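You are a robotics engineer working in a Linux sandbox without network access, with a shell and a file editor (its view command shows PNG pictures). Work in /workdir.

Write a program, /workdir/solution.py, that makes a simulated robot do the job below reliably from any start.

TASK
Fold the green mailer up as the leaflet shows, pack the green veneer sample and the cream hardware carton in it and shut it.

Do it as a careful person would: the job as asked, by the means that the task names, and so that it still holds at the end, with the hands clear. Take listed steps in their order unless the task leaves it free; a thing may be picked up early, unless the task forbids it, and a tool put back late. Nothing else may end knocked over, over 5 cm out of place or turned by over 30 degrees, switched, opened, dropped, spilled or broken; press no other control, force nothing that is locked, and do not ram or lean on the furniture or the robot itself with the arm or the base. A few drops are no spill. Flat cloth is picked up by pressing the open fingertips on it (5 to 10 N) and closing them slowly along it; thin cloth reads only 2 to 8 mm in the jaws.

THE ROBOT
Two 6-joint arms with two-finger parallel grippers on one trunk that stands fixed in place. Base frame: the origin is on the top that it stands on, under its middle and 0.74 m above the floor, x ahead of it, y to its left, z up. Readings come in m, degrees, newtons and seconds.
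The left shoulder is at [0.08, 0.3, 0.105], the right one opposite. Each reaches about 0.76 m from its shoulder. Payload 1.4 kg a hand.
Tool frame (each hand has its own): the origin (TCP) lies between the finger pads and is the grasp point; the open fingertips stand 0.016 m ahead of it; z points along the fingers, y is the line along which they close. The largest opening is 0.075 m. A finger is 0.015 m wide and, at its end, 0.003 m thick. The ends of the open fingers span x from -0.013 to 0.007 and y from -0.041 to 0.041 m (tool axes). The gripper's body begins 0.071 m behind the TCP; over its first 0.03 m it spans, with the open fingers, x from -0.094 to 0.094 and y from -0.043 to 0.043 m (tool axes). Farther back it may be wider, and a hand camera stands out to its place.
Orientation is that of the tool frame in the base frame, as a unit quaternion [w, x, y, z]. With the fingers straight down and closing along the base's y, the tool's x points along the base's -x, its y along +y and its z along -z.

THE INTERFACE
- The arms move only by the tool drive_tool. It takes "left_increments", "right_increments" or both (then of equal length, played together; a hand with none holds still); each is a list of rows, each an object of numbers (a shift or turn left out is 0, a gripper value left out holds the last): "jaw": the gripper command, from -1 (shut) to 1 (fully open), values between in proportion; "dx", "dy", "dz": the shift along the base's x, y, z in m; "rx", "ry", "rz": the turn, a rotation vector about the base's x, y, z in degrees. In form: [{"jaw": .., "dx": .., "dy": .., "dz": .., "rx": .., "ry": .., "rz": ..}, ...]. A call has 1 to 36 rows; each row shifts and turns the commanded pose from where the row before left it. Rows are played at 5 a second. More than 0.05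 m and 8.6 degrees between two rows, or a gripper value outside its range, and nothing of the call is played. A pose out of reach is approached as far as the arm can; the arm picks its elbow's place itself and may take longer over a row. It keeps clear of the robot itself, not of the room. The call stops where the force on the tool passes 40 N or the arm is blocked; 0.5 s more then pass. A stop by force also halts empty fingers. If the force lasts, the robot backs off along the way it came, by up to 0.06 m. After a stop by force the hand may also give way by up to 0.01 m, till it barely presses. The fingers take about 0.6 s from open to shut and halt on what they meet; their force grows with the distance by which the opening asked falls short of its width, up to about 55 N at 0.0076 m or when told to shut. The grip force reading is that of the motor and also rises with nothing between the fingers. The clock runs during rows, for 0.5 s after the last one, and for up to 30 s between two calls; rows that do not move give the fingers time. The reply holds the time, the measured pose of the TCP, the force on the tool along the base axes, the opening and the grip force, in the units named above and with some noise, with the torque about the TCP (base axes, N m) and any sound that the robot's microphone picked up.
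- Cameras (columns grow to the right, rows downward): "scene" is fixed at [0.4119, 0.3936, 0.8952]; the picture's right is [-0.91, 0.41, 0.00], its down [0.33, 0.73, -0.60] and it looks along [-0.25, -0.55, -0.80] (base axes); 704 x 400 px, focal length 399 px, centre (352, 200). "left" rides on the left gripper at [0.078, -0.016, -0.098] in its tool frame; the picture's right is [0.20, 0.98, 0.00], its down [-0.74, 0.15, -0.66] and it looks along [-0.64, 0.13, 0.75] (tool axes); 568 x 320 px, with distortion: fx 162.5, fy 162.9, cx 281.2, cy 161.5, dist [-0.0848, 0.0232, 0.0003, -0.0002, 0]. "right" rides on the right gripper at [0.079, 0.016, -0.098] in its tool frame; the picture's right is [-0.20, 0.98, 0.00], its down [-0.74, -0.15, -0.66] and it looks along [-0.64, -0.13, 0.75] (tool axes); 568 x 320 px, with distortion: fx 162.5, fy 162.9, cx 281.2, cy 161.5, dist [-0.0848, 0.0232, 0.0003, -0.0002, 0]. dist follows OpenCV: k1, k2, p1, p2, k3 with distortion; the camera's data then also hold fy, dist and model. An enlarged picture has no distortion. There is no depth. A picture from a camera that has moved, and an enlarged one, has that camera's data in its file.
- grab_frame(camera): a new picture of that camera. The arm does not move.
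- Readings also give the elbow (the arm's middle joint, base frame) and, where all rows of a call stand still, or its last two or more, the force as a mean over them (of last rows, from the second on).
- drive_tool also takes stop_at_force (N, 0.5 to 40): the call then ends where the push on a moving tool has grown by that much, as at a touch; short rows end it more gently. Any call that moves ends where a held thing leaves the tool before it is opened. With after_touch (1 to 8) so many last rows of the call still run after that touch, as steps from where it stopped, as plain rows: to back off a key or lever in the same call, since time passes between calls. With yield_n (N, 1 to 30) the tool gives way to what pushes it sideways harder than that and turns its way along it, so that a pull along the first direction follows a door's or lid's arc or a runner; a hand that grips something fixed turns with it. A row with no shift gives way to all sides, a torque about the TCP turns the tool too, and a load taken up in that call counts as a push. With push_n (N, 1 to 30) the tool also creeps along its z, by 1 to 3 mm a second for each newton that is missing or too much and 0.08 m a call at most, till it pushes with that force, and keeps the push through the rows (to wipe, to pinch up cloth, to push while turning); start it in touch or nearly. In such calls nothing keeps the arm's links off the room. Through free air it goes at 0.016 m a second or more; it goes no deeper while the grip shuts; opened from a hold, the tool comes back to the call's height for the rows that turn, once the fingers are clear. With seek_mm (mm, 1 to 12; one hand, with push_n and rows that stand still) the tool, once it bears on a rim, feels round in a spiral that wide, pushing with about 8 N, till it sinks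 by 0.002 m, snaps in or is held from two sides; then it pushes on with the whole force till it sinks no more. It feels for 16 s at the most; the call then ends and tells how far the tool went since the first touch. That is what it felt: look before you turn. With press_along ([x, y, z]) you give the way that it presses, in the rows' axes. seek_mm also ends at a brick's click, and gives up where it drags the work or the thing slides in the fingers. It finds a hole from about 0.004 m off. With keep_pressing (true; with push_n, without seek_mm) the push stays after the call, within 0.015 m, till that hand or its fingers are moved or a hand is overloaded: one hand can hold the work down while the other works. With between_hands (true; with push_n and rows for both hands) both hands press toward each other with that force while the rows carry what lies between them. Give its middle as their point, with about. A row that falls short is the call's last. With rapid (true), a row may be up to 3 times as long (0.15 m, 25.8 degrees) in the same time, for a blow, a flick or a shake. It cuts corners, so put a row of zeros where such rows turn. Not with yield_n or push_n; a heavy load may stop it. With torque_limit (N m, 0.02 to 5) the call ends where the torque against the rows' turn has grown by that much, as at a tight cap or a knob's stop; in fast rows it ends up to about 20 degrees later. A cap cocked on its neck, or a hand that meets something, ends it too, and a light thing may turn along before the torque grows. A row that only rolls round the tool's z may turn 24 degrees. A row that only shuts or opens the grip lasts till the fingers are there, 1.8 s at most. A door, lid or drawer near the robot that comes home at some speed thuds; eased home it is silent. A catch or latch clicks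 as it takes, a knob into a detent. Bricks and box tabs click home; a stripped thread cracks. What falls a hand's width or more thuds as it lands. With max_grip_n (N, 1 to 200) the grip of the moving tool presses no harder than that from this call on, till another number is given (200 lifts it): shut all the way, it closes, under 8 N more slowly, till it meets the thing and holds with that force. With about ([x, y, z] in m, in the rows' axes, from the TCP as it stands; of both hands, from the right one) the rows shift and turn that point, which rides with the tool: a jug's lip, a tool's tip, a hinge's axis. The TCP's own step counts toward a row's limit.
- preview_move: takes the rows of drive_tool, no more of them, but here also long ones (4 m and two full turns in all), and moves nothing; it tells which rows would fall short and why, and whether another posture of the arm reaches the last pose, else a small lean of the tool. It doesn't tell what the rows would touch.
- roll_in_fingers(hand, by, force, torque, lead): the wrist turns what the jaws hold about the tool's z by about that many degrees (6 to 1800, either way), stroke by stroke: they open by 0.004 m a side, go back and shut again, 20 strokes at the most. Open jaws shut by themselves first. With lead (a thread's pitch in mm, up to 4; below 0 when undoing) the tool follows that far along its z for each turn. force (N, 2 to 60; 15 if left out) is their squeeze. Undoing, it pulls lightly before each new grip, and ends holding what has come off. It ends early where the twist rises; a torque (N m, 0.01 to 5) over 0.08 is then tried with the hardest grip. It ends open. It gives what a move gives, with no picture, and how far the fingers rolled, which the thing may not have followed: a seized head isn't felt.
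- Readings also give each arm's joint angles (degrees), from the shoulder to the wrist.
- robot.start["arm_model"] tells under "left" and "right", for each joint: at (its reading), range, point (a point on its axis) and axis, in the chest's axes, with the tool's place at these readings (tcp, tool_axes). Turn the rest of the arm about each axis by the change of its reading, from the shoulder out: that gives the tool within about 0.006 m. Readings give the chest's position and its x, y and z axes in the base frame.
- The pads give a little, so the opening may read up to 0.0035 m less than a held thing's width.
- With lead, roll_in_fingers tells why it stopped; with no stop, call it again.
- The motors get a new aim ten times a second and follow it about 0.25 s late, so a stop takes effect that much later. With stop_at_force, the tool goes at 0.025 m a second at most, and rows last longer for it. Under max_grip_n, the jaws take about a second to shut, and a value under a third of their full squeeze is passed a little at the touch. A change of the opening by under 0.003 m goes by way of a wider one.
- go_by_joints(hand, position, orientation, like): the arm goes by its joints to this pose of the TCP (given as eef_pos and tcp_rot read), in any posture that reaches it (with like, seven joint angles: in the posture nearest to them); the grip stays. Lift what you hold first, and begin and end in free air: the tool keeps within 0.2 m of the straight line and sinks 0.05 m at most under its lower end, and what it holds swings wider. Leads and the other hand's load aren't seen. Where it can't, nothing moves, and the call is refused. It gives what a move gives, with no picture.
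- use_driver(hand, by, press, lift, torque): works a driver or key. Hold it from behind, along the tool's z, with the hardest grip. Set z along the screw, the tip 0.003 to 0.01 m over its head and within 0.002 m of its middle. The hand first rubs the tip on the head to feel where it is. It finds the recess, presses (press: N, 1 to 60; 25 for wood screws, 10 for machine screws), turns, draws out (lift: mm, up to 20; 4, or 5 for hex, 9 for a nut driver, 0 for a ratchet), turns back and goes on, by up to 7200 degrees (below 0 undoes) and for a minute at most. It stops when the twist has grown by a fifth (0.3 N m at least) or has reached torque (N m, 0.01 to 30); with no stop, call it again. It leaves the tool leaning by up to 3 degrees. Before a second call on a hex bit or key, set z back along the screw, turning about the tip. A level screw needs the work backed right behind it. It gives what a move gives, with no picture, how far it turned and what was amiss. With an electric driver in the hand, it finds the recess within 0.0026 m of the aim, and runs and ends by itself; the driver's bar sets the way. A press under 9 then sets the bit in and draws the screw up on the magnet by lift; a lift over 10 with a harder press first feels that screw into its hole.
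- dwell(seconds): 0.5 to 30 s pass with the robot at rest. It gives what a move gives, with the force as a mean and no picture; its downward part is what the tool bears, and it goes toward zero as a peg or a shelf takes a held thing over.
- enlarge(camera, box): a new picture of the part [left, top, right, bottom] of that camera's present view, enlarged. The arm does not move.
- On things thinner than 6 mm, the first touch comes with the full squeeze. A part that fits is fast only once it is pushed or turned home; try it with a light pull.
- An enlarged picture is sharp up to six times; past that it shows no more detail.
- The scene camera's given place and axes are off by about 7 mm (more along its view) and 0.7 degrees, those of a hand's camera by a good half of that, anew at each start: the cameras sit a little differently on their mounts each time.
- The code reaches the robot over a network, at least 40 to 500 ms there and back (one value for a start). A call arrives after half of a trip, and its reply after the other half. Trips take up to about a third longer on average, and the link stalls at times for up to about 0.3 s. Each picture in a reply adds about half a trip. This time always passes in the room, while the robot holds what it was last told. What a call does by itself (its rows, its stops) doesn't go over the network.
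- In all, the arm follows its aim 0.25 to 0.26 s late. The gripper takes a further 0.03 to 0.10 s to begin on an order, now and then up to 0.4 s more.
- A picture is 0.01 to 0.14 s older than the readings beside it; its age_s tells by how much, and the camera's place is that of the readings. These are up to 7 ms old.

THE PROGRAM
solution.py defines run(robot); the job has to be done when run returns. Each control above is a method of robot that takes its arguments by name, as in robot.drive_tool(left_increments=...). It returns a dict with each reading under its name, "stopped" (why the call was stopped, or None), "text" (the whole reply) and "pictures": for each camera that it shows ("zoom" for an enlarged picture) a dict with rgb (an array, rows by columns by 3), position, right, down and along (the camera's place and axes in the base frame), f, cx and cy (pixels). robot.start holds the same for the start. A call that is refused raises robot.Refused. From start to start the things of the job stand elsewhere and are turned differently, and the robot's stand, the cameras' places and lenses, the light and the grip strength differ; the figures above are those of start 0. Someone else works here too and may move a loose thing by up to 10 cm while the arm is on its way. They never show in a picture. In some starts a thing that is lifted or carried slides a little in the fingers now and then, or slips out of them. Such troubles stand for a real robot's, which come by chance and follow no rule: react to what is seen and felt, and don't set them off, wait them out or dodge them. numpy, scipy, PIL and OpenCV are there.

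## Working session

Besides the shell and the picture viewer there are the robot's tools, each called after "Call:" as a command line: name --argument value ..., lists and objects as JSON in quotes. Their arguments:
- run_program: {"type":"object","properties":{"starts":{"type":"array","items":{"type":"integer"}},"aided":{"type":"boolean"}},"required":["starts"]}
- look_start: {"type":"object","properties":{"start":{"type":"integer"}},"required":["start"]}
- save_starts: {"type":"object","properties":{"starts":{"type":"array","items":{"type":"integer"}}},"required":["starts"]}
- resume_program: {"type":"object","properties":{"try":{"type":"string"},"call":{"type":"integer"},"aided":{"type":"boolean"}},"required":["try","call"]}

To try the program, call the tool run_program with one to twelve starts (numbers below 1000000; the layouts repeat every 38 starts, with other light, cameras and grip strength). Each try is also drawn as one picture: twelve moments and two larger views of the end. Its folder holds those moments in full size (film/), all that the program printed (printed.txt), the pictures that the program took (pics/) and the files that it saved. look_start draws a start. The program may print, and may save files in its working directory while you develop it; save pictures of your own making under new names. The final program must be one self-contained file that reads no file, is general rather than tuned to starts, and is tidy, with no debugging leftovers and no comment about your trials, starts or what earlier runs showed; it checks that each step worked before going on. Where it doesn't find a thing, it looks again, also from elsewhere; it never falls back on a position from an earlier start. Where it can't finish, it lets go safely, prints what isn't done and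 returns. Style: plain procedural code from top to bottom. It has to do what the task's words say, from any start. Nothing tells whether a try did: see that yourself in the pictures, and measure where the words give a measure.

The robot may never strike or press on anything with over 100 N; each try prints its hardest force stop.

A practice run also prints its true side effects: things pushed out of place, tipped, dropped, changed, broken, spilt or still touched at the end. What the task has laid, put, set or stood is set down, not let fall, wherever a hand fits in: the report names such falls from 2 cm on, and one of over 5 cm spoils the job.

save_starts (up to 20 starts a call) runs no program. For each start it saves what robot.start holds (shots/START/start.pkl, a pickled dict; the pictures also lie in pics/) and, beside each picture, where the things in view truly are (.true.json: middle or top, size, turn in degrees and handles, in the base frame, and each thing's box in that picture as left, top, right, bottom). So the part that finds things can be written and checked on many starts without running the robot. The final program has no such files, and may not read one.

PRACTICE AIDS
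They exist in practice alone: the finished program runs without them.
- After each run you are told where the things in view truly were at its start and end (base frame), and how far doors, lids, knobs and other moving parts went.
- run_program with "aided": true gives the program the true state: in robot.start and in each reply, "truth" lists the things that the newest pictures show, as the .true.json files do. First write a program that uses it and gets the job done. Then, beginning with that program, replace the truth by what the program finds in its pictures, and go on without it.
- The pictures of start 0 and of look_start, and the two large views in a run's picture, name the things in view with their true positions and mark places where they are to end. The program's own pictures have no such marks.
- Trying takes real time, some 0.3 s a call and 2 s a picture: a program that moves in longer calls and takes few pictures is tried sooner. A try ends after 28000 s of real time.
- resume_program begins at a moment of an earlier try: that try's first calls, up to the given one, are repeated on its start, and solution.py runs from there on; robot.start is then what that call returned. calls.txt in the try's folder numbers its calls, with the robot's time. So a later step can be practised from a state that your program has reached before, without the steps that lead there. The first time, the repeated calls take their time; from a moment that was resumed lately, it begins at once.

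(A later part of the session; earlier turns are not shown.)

Call:
run_program --starts '[1,4,5,9,16,23]' --aided true

```text
start 1: the program ran to its end; ended at 946 s after 386 calls; force stops 0; side effects: none; picture: runs/078_start1/film.png
truly, at the start (base frame, m): green mailer middle [0.195, -0.099, 0.002], turned 83.0 degrees; green veneer sample middle [0.081, -0.494, 0.008], turned 94.0 degrees; green mailer inside top [0.191, -0.098, 0.003], turned 83.0 degrees; cream hardware carton middle [0.093, 0.128, 0.009], turned 59.0 degrees; green mailer left front ear middle [0.265, -0.229, 0.002], turned to -0.0 degrees (shut 90.0, open 0.0); green mailer front wall middle [0.281, -0.11, 0.002], turned to 0.0 degrees (shut 90.0, open 0.0); green mailer left wall top middle [0.175, -0.26, 0.002], turned to 0.0 degrees (shut 90.0, open 0.0); green mailer left inner wall middle [0.17, -0.293, 0.002], turned to 0.0 degrees (shut 90.0, open 0.0); green mailer left outer wall middle [0.179, -0.227, 0.002], turned to -0.0 degrees (shut 90.0, open 0.0); green mailer right inner wall middle [0.22, 0.096, 0.002], turned to 0.0 degrees (shut 90.0, open 0.0); green mailer right wall top middle [0.216, 0.063, 0.002], turned to 0.0 degrees (shut 90.0, open 0.0); green mailer right front ear middle [0.295, 0.009, 0.002], turned to -0.0 degrees (shut 90.0, open 0.0); green mailer left back ear middle [0.095, -0.207, 0.002], turned to 0.0 degrees (shut 90.0, open 0.0); green mailer right outer wall middle [0.212, 0.029, 0.002], turned to -0.0 degrees (shut 90.0, open 0.0); green mailer back wall middle [0.109, -0.088, 0.002], turned to -0.0 degrees (shut 90.0, open 0.0); green mailer right back ear middle [0.125, 0.031, 0.002], turned to 0.0 degrees (shut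 90.0, open 0.0)
truly, at the end (base frame, m): green mailer middle [0.268, -0.028, 0.002], turned -121.0 degrees; green veneer sample middle [0.081, -0.494, 0.008], turned 94.0 degrees; green mailer inside top [0.271, -0.031, 0.003], turned -121.0 degrees; cream hardware carton middle [0.298, 0.326, 0.009], turned 178.0 degrees; green mailer left inner wall middle [0.325, 0.066, 0.08], turned to 70.7 degrees (shut 90.0, open 0.0); green mailer right front ear middle [0.175, -0.089, 0.039], turned to 79.3 degrees (shut 90.0, open 0.0); green mailer left front ear middle [0.274, 0.077, 0.039], turned to 93.3 degrees (shut 90.0, open 0.0); green mailer left wall top middle [0.336, 0.085, 0.057], turned to 9.7 degrees (shut 90.0, open 0.0); green mailer left outer wall middle [0.327, 0.07, 0.028], turned to 58.2 degrees (shut 90.0, open 0.0); green mailer front wall middle [0.207, 0.008, 0.028], turned to 61.4 degrees (shut 90.0, open 0.0); green mailer right outer wall middle [0.203, -0.137, 0.014], turned to 23.2 degrees (shut 90.0, open 0.0); green mailer right wall top middle [0.187, -0.164, 0.027], turned to 0.8 degrees (shut 90.0, open 0.0); green mailer right back ear middle [0.262, -0.145, 0.039], turned to 71.1 degrees (shut 90.0, open 0.0); green mailer right inner wall middle [0.172, -0.19, 0.041], turned to 0.8 degrees (shut 90.0, open 0.0); green mailer left back ear middle [0.368, 0.032, 0.039], turned to 70.5 degrees (shut 90.0, open 0.0); green mailer left lid wing middle [0.43, 0.002, 0.097], turned to 4.0 degrees (shut 90.0, open 0.0)
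truly, parts that move: green mailer left front ear turns from 90 (shut) to 0 (open) degrees: -0 at the start, -0.1 to 151.3 on the way, 93.3 at the end; green mailer front wall turns from 90 (shut) to 0 (open) degrees: 0 at the start, 0 to 90.6 on the way, 61.4 at the end; green mailer left wall top turns from 90 (shut) to 0 (open) degrees: 0 at the start, -13.1 to 74.1 on the way, 9.7 at the end; green mailer left inner wall turns from 90 (shut) to 0 (open) degrees: 0 at the start, 0 to 118.5 on the way, 70.7 at the end; green mailer left outer wall turns from 90 (shut) to 0 (open) degrees: -0 at the start, -0 to 92.8 on the way, 58.2 at the end; green mailer right inner wall turns from 90 (shut) to 0 (open) degrees: 0 at the start, 0 to 8.1 on the way, 0.8 at the end; green mailer right wall top turns from 90 (shut) to 0 (open) degrees: 0 at the start, -0.1 to 9 on the way, 0.8 at the end; green mailer right front ear turns from 90 (shut) to 0 (open) degrees: -0 at the start, -0.5 to 80.7 on the way, 79.3 at the end
Roll first wall (outer-): the tabs have not clicked home.
Roll first wall (outer-): the side wall has not rolled over.
Roll first wall (outer-): the side wall has not rolled over.
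Roll first wall (outer-): the side wall has not rolled over.
Stopped because the outer- panel is not folded: the mailer is not folded up or packed or shut.

start 4: the program ran to its end; ended at 1134 s after 414 calls; force stops 0; side effects: none; picture: runs/078_start4/film.png
truly, at the start (base frame, m): green mailer middle [0.228, -0.221, 0.002], turned 127.0 degrees; green veneer sample middle [0.059, -0.673, 0.008], turned 70.0 degrees; green mailer inside top [0.225, -0.224, 0.003], turned 127.0 degrees; cream hardware carton middle [0.199, 0.119, 0.009], turned 112.0 degrees; green mailer left front ear middle [0.369, -0.265, 0.002], turned to -0.0 degrees (shut 90.0, open 0.0); green mailer left wall top middle [0.327, -0.351, 0.002], turned to 0.0 degrees (shut 90.0, open 0.0); green mailer left outer wall middle [0.306, -0.324, 0.002], turned to -0.0 degrees (shut 90.0, open 0.0); green mailer left inner wall middle [0.347, -0.377, 0.002], turned to 0.0 degrees (shut 90.0, open 0.0); green mailer front wall middle [0.297, -0.169, 0.002], turned to 0.0 degrees (shut 90.0, open 0.0); green mailer left back ear middle [0.232, -0.369, 0.002], turned to 0.0 degrees (shut 90.0, open 0.0); green mailer back wall middle [0.158, -0.274, 0.002], turned to -0.0 degrees (shut 90.0, open 0.0); green mailer left lid wing middle [0.157, -0.414, 0.002], turned to 0.0 degrees (shut 90.0, open 0.0); green mailer right front ear middle [0.223, -0.074, 0.002], turned to -0.0 degrees (shut 90.0, open 0.0); green mailer right outer wall middle [0.149, -0.119, 0.002], turned to -0.0 degrees (shut 90.0, open 0.0); green mailer lid middle [0.091, -0.326, 0.002], turned to -0.0 degrees (shut 90.0, open 0.0); green mailer right back ear middle [0.087, -0.178, 0.002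], turned to 0.0 degrees (shut 90.0, open 0.0)
truly, at the end (base frame, m): green mailer middle [0.226, 0.057, 0.002], turned -88.0 degrees; green mailer left wall top middle [0.223, 0.152, 0.063], turned to 90.1 degrees (shut 90.0, open 0.0); green mailer left outer wall middle [0.223, 0.155, 0.032], turned to 89.6 degrees (shut 90.0, open 0.0); green mailer left front ear middle [0.191, 0.151, 0.031], turned to 89.5 degrees (shut 90.0, open 0.0); green mailer left inner wall middle [0.223, 0.148, 0.033], turned to 89.2 degrees (shut 90.0, open 0.0); green mailer left lid wing middle [0.225, 0.143, 0.038], turned to 91.6 degrees (shut 90.0, open 0.0); green mailer lid middle [0.227, 0.057, 0.06], turned to 91.7 degrees (shut 90.0, open 0.0); green mailer right wall top middle [0.228, -0.039, 0.062], turned to 92.7 degrees (shut 90.0, open 0.0); green mailer right outer wall middle [0.228, -0.042, 0.032], turned to 89.6 degrees (shut 90.0, open 0.0); green mailer front wall middle [0.169, 0.055, 0.032], turned to 89.7 degrees (shut 90.0, open 0.0); green mailer tuck flap middle [0.172, 0.055, 0.031], turned to 87.8 degrees (shut 90.0, open 0.0); green mailer back wall middle [0.282, 0.058, 0.032], turned to 90.7 degrees (shut 90.0, open 0.0); green mailer right inner wall middle [0.228, -0.035, 0.032], turned to 86.6 degrees (shut 90.0, open 0.0); green mailer right lid wing middle [0.229, -0.03, 0.038], turned to 91.5 degrees (shut 90.0, open 0.0)
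truly, parts that move: green mailer left front ear turns from 90 (shut) to 0 (open) degrees: -0 at the start, -0.3 to 105.2 on the way, 89.5 at the end; green mailer left wall top turns from 90 (shut) to 0 (open) degrees: 0 at the start, -0.2 to 93.8 on the way, 90.1 at the end; green mailer left outer wall turns from 90 (shut) to 0 (open) degrees: -0 at the start, -0 to 92.4 on the way, 89.6 at the end; green mailer left inner wall turns from 90 (shut) to 0 (open) degrees: 0 at the start, -0.1 to 109.6 on the way, 89.2 at the end; green mailer front wall turns from 90 (shut) to 0 (open) degrees: 0 at the start, 0 to 91.2 on the way, 89.7 at the end; green mailer left back ear turns from 90 (shut) to 0 (open) degrees: 0 at the start, 0 to 97.9 on the way, 89.5 at the end; green mailer back wall turns from 90 (shut) to 0 (open) degrees: -0 at the start, -0.2 to 91.3 on the way, 90.7 at the end; green mailer left lid wing turns from 90 (shut) to 0 (open) degrees: 0 at the start, 0 to 172 on the way, 91.6 at the end
The mailer is folded, packed and shut.

start 5: the program ran to its end; ended at 395 s after 163 calls; force stops 1, the hardest at 40 N; side effects: sample box front is still touched; picture: runs/078_start5/film.png
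truly, at the start (base frame, m): green mailer middle [0.226, -0.077, 0.002], turned 98.0 degrees; green veneer sample middle [0.245, -0.503, 0.008], turned -52.0 degrees; green mailer inside top [0.222, -0.078, 0.003], turned 98.0 degrees; cream hardware carton middle [0.066, 0.125, 0.009], turned -150.0 degrees; green mailer right front ear middle [0.294, 0.054, 0.002], turned to -0.0 degrees (shut 90.0, open 0.0); green mailer right inner wall middle [0.199, 0.117, 0.002], turned to 0.0 degrees (shut 90.0, open 0.0); green mailer right wall top middle [0.203, 0.084, 0.002], turned to 0.0 degrees (shut 90.0, open 0.0); green mailer right outer wall middle [0.208, 0.051, 0.002], turned to -0.0 degrees (shut 90.0, open 0.0); green mailer left inner wall middle [0.253, -0.271, 0.002], turned to 0.0 degrees (shut 90.0, open 0.0); green mailer front wall middle [0.312, -0.065, 0.002], turned to 0.0 degrees (shut 90.0, open 0.0); green mailer right back ear middle [0.124, 0.03, 0.002], turned to 0.0 degrees (shut 90.0, open 0.0); green mailer left wall top middle [0.249, -0.238, 0.002], turned to 0.0 degrees (shut 90.0, open 0.0); green mailer left back ear middle [0.158, -0.208, 0.002], turned to 0.0 degrees (shut 90.0, open 0.0); green mailer left outer wall middle [0.244, -0.205, 0.002], turned to -0.0 degrees (shut 90.0, open 0.0); green mailer left lid wing middle [0.07, -0.21, 0.002], turned to 0.0 degrees (shut 90.0, open 0.0)
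truly, at the end (base frame, m): green mailer middle [0.216, -0.093, 0.002], turned 101.0 degrees; green veneer sample middle [0.245, -0.503, 0.008], turned -52.0 degrees; green mailer inside top [0.212, -0.094, 0.004], turned 101.0 degrees; cream hardware carton middle [0.076, 0.053, 0.009], turned -156.0 degrees; green mailer front wall middle [0.276, -0.081, 0.033], turned to 80.6 degrees (shut 90.0, open 0.0); green mailer left front ear middle [0.299, -0.199, 0.032], turned to 0.0 degrees (shut 90.0, open 0.0); green mailer left outer wall middle [0.241, -0.22, 0.003], turned to 0.4 degrees (shut 90.0, open 0.0); green mailer left wall top middle [0.248, -0.253, 0.003], turned to -0.2 degrees (shut 90.0, open 0.0); green mailer right front ear middle [0.253, 0.036, 0.032], turned to 0.0 degrees (shut 90.0, open 0.0); green mailer back wall middle [0.131, -0.11, 0.002], turned to 0.8 degrees (shut 90.0, open 0.0); green mailer right outer wall middle [0.192, 0.033, 0.002], turned to 0.3 degrees (shut 90.0, open 0.0); green mailer left back ear middle [0.155, -0.227, 0.002], turned to 0.2 degrees (shut 90.0, open 0.0); green mailer left inner wall middle [0.254, -0.286, 0.003], turned to -0.1 degrees (shut 90.0, open 0.0); green mailer right wall top middle [0.185, 0.067, 0.003], turned to -0.1 degrees (shut 90.0, open 0.0); green mailer right back ear middle [0.109, 0.008, 0.002], turned to 0.9 degrees (shut 90.0, open 0.0); green mailer right inner wall middle [0.179, 0.099, 0.003], turned to -0.0 degrees (shut 90.0, open 0.0)
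truly, parts that move: green mailer right front ear turns from 90 (shut) to 0 (open) degrees: -0 at the start, -0 to -0 on the way, 0 at the end; green mailer right inner wall turns from 90 (shut) to 0 (open) degrees: 0 at the start, 0 to 0 on the way, -0 at the end; green mailer right wall top turns from 90 (shut) to 0 (open) degrees: 0 at the start, -0.1 to 0 on the way, -0.1 at the end; green mailer right outer wall turns from 90 (shut) to 0 (open) degrees: -0 at the start, -0 to 0.5 on the way, 0.3 at the end; green mailer left inner wall turns from 90 (shut) to 0 (open) degrees: 0 at the start, -0.1 to 0 on the way, -0.1 at the end; green mailer front wall turns from 90 (shut) to 0 (open) degrees: 0 at the start, 0 to 80.6 on the way, 80.6 at the end; green mailer right back ear turns from 90 (shut) to 0 (open) degrees: 0 at the start, 0 to 1 on the way, 0.9 at the end; green mailer left wall top turns from 90 (shut) to 0 (open) degrees: 0 at the start, -0.2 to 0 on the way, -0.2 at the end
Put aside (hardware carton): the hardware carton is not to be found.
Put aside (hardware carton): the hardware carton is not in the jaws.
Put aside (hardware carton): the hardware carton is not to be found.
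Put aside (hardware carton): no hand can slide it.
Raise front wall (front): a move was cut short.

start 9: the program ran to its end; ended at 953 s after 360 calls; force stops 0; side effects: none; picture: runs/078_start9/film.png
truly, at the start (base frame, m): green mailer middle [0.23, -0.164, 0.002], turned -157.0 degrees; green veneer sample middle [0.022, -0.559, 0.008], turned 25.0 degrees; green mailer inside top [0.232, -0.168, 0.003], turned -157.0 degrees; cream hardware carton middle [0.233, 0.091, 0.009], turned 161.0 degrees; green mailer left lid wing middle [0.399, -0.281, 0.002], turned to 0.0 degrees (shut 90.0, open 0.0); green mailer left back ear middle [0.374, -0.196, 0.002], turned to 0.0 degrees (shut 90.0, open 0.0); green mailer lid middle [0.298, -0.323, 0.002], turned to -0.0 degrees (shut 90.0, open 0.0); green mailer tuck flap middle [0.33, -0.398, 0.002], turned to -0.0 degrees (shut 90.0, open 0.0); green mailer back wall middle [0.264, -0.244, 0.002], turned to -0.0 degrees (shut 90.0, open 0.0); green mailer left outer wall middle [0.349, -0.114, 0.002], turned to -0.0 degrees (shut 90.0, open 0.0); green mailer left wall top middle [0.38, -0.1, 0.002], turned to -0.0 degrees (shut 90.0, open 0.0); green mailer left inner wall middle [0.411, -0.087, 0.002], turned to -0.0 degrees (shut 90.0, open 0.0); green mailer right lid wing middle [0.197, -0.366, 0.002], turned to 0.0 degrees (shut 90.0, open 0.0); green mailer right back ear middle [0.153, -0.29, 0.002], turned to 0.0 degrees (shut 90.0, open 0.0); green mailer left front ear middle [0.307, -0.038, 0.002], turned to -0.0 degrees (shut 90.0, open 0.0); green mailer front wall middle [0.196, -0.084, 0.002], turned to 0.0 degrees (shut 90.0, open 0.0)
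truly, at the end (base frame, m): green mailer middle [0.316, -0.069, 0.002], turned -104.0 degrees; green veneer sample middle [0.022, -0.559, 0.008], turned 25.0 degrees; green mailer inside top [0.32, -0.07, 0.003], turned -104.0 degrees; cream hardware carton middle [-0.057, -0.482, 0.009], turned -134.0 degrees; green mailer tuck flap middle [0.377, -0.084, 0.199], turned to -1.5 degrees (shut 90.0, open 0.0); green mailer left wall top middle [0.339, 0.023, 0.064], turned to 58.1 degrees (shut 90.0, open 0.0); green mailer left front ear middle [0.28, 0.022, 0.037], turned to 127.4 degrees (shut 90.0, open 0.0); green mailer lid middle [0.374, -0.083, 0.117], turned to -2.0 degrees (shut 90.0, open 0.0); green mailer left inner wall middle [0.338, 0.02, 0.036], turned to 120.5 degrees (shut 90.0, open 0.0); green mailer left lid wing middle [0.396, 0.024, 0.118], turned to 8.8 degrees (shut 90.0, open 0.0); green mailer left outer wall middle [0.34, 0.026, 0.032], turned to 90.4 degrees (shut 90.0, open 0.0); green mailer right lid wing middle [0.347, -0.189, 0.118], turned to 0.7 degrees (shut 90.0, open 0.0); green mailer left back ear middle [0.37, 0.016, 0.031], turned to 90.0 degrees (shut 90.0, open 0.0); green mailer right front ear middle [0.241, -0.153, 0.039], turned to 78.7 degrees (shut 90.0, open 0.0); green mailer front wall middle [0.245, -0.051, 0.026], turned to 55.3 degrees (shut 90.0, open 0.0); green mailer right back ear middle [0.324, -0.171, 0.031], turned to 83.7 degrees (shut 90.0, open 0.0)
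truly, parts that move: green mailer left lid wing turns from 90 (shut) to 0 (open) degrees: 0 at the start, 0 to 27.6 on the way, 8.8 at the end; green mailer left back ear turns from 90 (shut) to 0 (open) degrees: 0 at the start, 0 to 114.5 on the way, 90 at the end; green mailer lid turns from 90 (shut) to 0 (open) degrees: -0 at the start, -2 to 14.2 on the way, -2 at the end; green mailer tuck flap turns from 90 (shut) to 0 (open) degrees: -0 at the start, -1.5 to -0 on the way, -1.5 at the end; green mailer back wall turns from 90 (shut) to 0 (open) degrees: -0 at the start, -0.1 to 91.4 on the way, 89.8 at the end; green mailer left outer wall turns from 90 (shut) to 0 (open) degrees: -0 at the start, -0 to 91.2 on the way, 90.4 at the end; green mailer left wall top turns from 90 (shut) to 0 (open) degrees: -0 at the start, -14.7 to 84.6 on the way, 58.1 at the end; green mailer left inner wall turns from 90 (shut) to 0 (open) degrees: -0 at the start, -0.2 to 123.3 on the way, 120.5 at the end
Roll first wall (outer-): the tabs have not clicked home.
Roll first wall (outer-): the side wall has not rolled over.
Roll first wall (outer-): the side wall has not rolled over.
Roll first wall (outer-): the tabs have not clicked home.
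Stopped because the outer- panel is not folded: the mailer is not folded up or packed or shut.

start 16: the program ran to its end; ended at 339 s after 129 calls; force stops 0; side effects: none; picture: runs/078_start16/film.png
truly, at the start (base frame, m): green mailer middle [0.222, -0.151, 0.002], turned 102.0 degrees; green veneer sample middle [0.04, -0.478, 0.008], turned 167.0 degrees; green mailer inside top [0.218, -0.152, 0.003], turned 102.0 degrees; cream hardware carton middle [0.016, 0.163, 0.009], turned -76.0 degrees; green mailer left front ear middle [0.33, -0.251, 0.002], turned to -0.0 degrees (shut 90.0, open 0.0); green mailer left inner wall middle [0.262, -0.343, 0.002], turned to 0.0 degrees (shut 90.0, open 0.0); green mailer left wall top middle [0.255, -0.311, 0.002], turned to 0.0 degrees (shut 90.0, open 0.0); green mailer left outer wall middle [0.248, -0.278, 0.002], turned to -0.0 degrees (shut 90.0, open 0.0); green mailer front wall middle [0.307, -0.134, 0.002], turned to 0.0 degrees (shut 90.0, open 0.0); green mailer left back ear middle [0.163, -0.286, 0.002], turned to 0.0 degrees (shut 90.0, open 0.0); green mailer back wall middle [0.137, -0.169, 0.002], turned to -0.0 degrees (shut 90.0, open 0.0); green mailer right front ear middle [0.281, -0.017, 0.002], turned to -0.0 degrees (shut 90.0, open 0.0); green mailer right inner wall middle [0.182, 0.041, 0.002], turned to 0.0 degrees (shut 90.0, open 0.0); green mailer left lid wing middle [0.075, -0.294, 0.002], turned to 0.0 degrees (shut 90.0, open 0.0); green mailer right outer wall middle [0.196, -0.025, 0.002], turned to -0.0 degrees (shut 90.0, open 0.0); green mailer right wall top middle [0.189, 0.008, 0.002], turned to 0.0 degrees (shut 90.0, open 0.0)
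truly, at the end (base frame, m): green mailer middle [0.207, -0.15, 0.002], turned 103.0 degrees; green veneer sample middle [0.04, -0.478, 0.008], turned 167.0 degrees; green mailer inside top [0.204, -0.151, 0.003], turned 103.0 degrees; cream hardware carton middle [-0.107, 0.32, 0.009], turned 91.0 degrees; green mailer left inner wall middle [0.25, -0.342, 0.002], turned to -0.0 degrees (shut 90.0, open 0.0); green mailer left wall top middle [0.243, -0.309, 0.002], turned to -0.0 degrees (shut 90.0, open 0.0); green mailer left outer wall middle [0.236, -0.276, 0.002], turned to 0.1 degrees (shut 90.0, open 0.0); green mailer left back ear middle [0.15, -0.286, 0.002], turned to 0.3 degrees (shut 90.0, open 0.0); green mailer left lid wing middle [0.063, -0.295, 0.002], turned to 0.2 degrees (shut 90.0, open 0.0); green mailer left front ear middle [0.317, -0.248, 0.002], turned to 0.3 degrees (shut 90.0, open 0.0); green mailer back wall middle [0.122, -0.169, 0.002], turned to -0.0 degrees (shut 90.0, open 0.0); green mailer lid middle [0.039, -0.188, 0.002], turned to -0.0 degrees (shut 90.0, open 0.0); green mailer front wall middle [0.292, -0.131, 0.002], turned to 0.1 degrees (shut 90.0, open 0.0); green mailer tuck flap middle [-0.041, -0.206, 0.002], turned to 0.0 degrees (shut 90.0, open 0.0); green mailer right back ear middle [0.098, -0.052, 0.002], turned to 0.3 degrees (shut 90.0, open 0.0); green mailer right lid wing middle [0.015, -0.081, 0.002], turned to 0.2 degrees (shut 90.0, open 0.0)
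truly, parts that move: green mailer left front ear turns from 90 (shut) to 0 (open) degrees: -0 at the start, -0 to 0.3 on the way, 0.3 at the end; green mailer left inner wall turns from 90 (shut) to 0 (open) degrees: 0 at the start, 0 to 0 on the way, -0 at the end; green mailer left wall top turns from 90 (shut) to 0 (open) degrees: 0 at the start, -0.1 to 0 on the way, -0 at the end; green mailer left outer wall turns from 90 (shut) to 0 (open) degrees: -0 at the start, -0 to 0.4 on the way, 0.1 at the end; green mailer front wall turns from 90 (shut) to 0 (open) degrees: 0 at the start, 0 to 0.2 on the way, 0.1 at the end; green mailer left back ear turns from 90 (shut) to 0 (open) degrees: 0 at the start, 0 to 0.3 on the way, 0.3 at the end; green mailer back wall turns from 90 (shut) to 0 (open) degrees: -0 at the start, -0 to -0 on the way, -0 at the end; green mailer right front ear turns from 90 (shut) to 0 (open) degrees: -0 at the start, -0 to 0.5 on the way, 0.5 at the end
Stopped because the mailer does not look as expected: the mailer is not folded up or packed or shut.

start 23: the program ran to its end; ended at 1236 s after 468 calls; force stops 0; side effects: sample chip on the floor; picture: runs/078_start23/film.png
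truly, at the start (base frame, m): green mailer middle [0.237, -0.145, 0.002], turned 79.0 degrees; green veneer sample middle [0.039, -0.449, 0.008], turned 41.0 degrees; green mailer inside top [0.233, -0.144, 0.003], turned 79.0 degrees; cream hardware carton middle [0.056, 0.147, 0.009], turned -107.0 degrees; green mailer left front ear middle [0.297, -0.279, 0.002], turned to -0.0 degrees (shut 90.0, open 0.0); green mailer front wall middle [0.322, -0.162, 0.002], turned to 0.0 degrees (shut 90.0, open 0.0); green mailer left outer wall middle [0.211, -0.271, 0.002], turned to -0.0 degrees (shut 90.0, open 0.0); green mailer left wall top middle [0.205, -0.305, 0.002], turned to 0.0 degrees (shut 90.0, open 0.0); green mailer left inner wall middle [0.198, -0.337, 0.002], turned to 0.0 degrees (shut 90.0, open 0.0); green mailer right front ear middle [0.344, -0.044, 0.002], turned to -0.0 degrees (shut 90.0, open 0.0); green mailer left back ear middle [0.129, -0.246, 0.002], turned to 0.0 degrees (shut 90.0, open 0.0); green mailer right inner wall middle [0.276, 0.047, 0.002], turned to 0.0 degrees (shut 90.0, open 0.0); green mailer back wall middle [0.151, -0.128, 0.002], turned to -0.0 degrees (shut 90.0, open 0.0); green mailer right wall top middle [0.269, 0.015, 0.002], turned to 0.0 degrees (shut 90.0, open 0.0); green mailer right outer wall middle [0.262, -0.018, 0.002], turned to -0.0 degrees (shut 90.0, open 0.0); green mailer left lid wing middle [0.046, -0.218, 0.002], turned to 0.0 degrees (shut 90.0, open 0.0)
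truly, at the end (base frame, m): green veneer sample middle [1.091, -0.077, -0.732], turned 33.0 degrees; cream hardware carton middle [0.294, 0.159, 0.009], turned 59.0 degrees
truly, parts that move: green mailer left front ear turns from 90 (shut) to 0 (open) degrees: -0 at the start, -0.1 to 109.6 on the way, 89.5 at the end; green mailer front wall turns from 90 (shut) to 0 (open) degrees: 0 at the start, 0 to 91.9 on the way, 85 at the end; green mailer left outer wall turns from 90 (shut) to 0 (open) degrees: -0 at the start, -0 to 92.5 on the way, 89.5 at the end; green mailer left wall top turns from 90 (shut) to 0 (open) degrees: 0 at the start, -0.1 to 94.4 on the way, 94.2 at the end; green mailer left inner wall turns from 90 (shut) to 0 (open) degrees: 0 at the start, -0.1 to 105.3 on the way, 85.1 at the end; green mailer right front ear turns from 90 (shut) to 0 (open) degrees: -0 at the start, -0.9 to 89.5 on the way, 89.5 at the end; green mailer left back ear turns from 90 (shut) to 0 (open) degrees: 0 at the start, 0 to 96.1 on the way, 89.4 at the end; green mailer right inner wall turns from 90 (shut) to 0 (open) degrees: 0 at the start, -0.1 to 108.4 on the way, 85.7 at the end
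Put aside (hardware carton): the load has slipped out of the jaws.
Roll first wall (outer-): a move was cut short.
Roll first wall (outer-): a move was cut short.
Stopped because the mailer does not look as expected: the mailer is not packed or shut.
```

```bash
cd /workdir && for s in 1 4 5 9 16 23; do ./lt 78 $s; done
```

```text
1: #55rafrwa #67rafrwa #75rafrwa #131rabawa #146ovbawa #162foeaf- #171foeab- #182foeaf+ #199foeab+ #205raflo+ #219raflo- #240rofiwao- E#284 THE TABS HAVE NOT CLICKED HOME l#294 r 0.66 l#297 r 0.59 l#300 r 0.62 #300rofiwao- E#321 THE SIDE WALL HAS NOT ROLLED OVER #331rofiwao- E#348 THE SIDE WALL HAS NOT ROLLED OVER #358rofiwao- E#375 THE SIDE WALL HAS NOT ROLLED OVER E#385 THE OUTER- PANEL IS NOT FOLDED END#386 t945 real1838 
4: #46rafrwa drag3(6,-8) #51rafrwa drag3(0,-4) #56rafrwa #64rafrwa #73rafrwa #82rafrwa #129rabawa #144foeaf- #164foeab- #170foeaf+ #187foeab+ #193raflo+ #207raflo- #228rofiwao- ! 255 heard: click, click #260rosewao+ ! 274 heard: click, click #278sewao+ #287sewao- #304puin #331puin #351fowiw- #364fowiw+ #383fowiw+ #390lali #400shli END#414 t1134 real2124
5: drag17(2,-4) E#63 THE HARDWARE CARTON IS NOT TO BE FOUND E#71 THE HARDWARE CARTON IS NOT IN THE JAWS E#103 THE HARDWARE CARTON IS NOT TO BE FOUND ! 119 the left forearm leant on something, up to 12 N ! 121 the left forearm leant on something, up to 14 N ! 123 the left forearm leant on something, up to 14 N ! 125 the left forearm leant on something, up to 15 N ! 127 the left forearm leant on something, up to 14 N ! 129 the left forearm leant on something, up to 14 N drag17(-14,-12) E#130 NO HAND CAN SLIDE IT #135rafrwa #147rafrwa #155rafrwa ! 160 stopped in row 11 (right hand): the force on the tool  E#162 A MOVE WAS CUT SHORT END#163 t394 real547 F
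9: #46rafrwa #55rafrwa #63rafrwa #69rafrwa #77rafrwa #123rabawa #138foeaf- #158foeab- #164foeaf+ #181foeab+ #187raflo+ #201raflo- #222rofiwao- E#255 THE TABS HAVE NOT CLICKED HOME #265rofiwao- l#277 r 0.64 E#285 THE SIDE WALL HAS NOT ROLLED OVER l#295 r 0.61 #298rofiwao- E#315 THE SIDE WALL HAS NOT ROLLED OVER #325rofiwao- E#349 THE TABS HAVE NOT CLICKED HOME E#359 THE OUTER- PANEL IS NOT FOLDED END#360 t952 real1853 
16: ! 31 stopped in row 19 (right hand): the arm was blocked ! 34 stopped in row 6 (right hand): the arm was blocked drag17(-6,0) #58rafrwa #68rafrwa #74rafrwa #80rafrwa #86rafrwa l#92 r 0.65 l#95 r 0.46 ! 96 stopped in row 27 (right hand): the arm was blocked l#100 r 0.52 #100rafrwa drag3(2,0) #105rafrwa #111rafrwa l#117 r 0.52 l#120 r 0.58 l#123 r 0.48 E#123 THE MAILER DOES NOT LOOK AS EXPECTED END#129 t339 real534 F
23: drag17(6,-2) E#52 THE LOAD HAS SLIPPED OUT OF THE JAWS #67rafrwa #77rafrwa #83rafrwa #94rafrwa #141rabawa #156ovbawa #172foeaf- #181foeab- #187foeaf+ #204foeab+ #210raflo+ #224raflo- #245rofiwao- l#260 r 0.65 l#263 r 0.67 ! 264 right hand out of reach, approached as far as the arm  E#266 A MOVE WAS CUT SHORT #275rofiwao- ! 295 right hand out of reach, approached as far as the arm  E#297 A MOVE WAS CUT SHORT #306rofiwao- ! 340 the left forearm leant on something, up to 11 N ! 341 the left forearm leant on something, up to 12 N | hear ! 342 the left forearm leant on something, up to 9 N #346rosewao+ ! 359 heard: click, click #363sewao+ #372sewao- #394puin drag16(0,-4) l#423 r 0.59 #430puin l#450 l 0.21 l#455 l 0.03 l#458 l 0.02 ! 459 heard: thud, thud, thud, thud l#461 l 0.03 E#461 THE MAILER DOES NOT LOOK AS EXPECTED END#468 t1236 real2098
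```

```bash
cd /workdir && wc -l src/*
```

```text
   186 src/1_arm.py
   139 src/2_box.py
   219 src/3_move.py
   230 src/4_see.py
   145 src/4b_find.py
   236 src/5_folds.py
   130 src/6_plan.py
   205 src/7_look.py
   340 src/8_steps.py
   135 src/8b_items.py
   109 src/9_run.py
  2074 total
```

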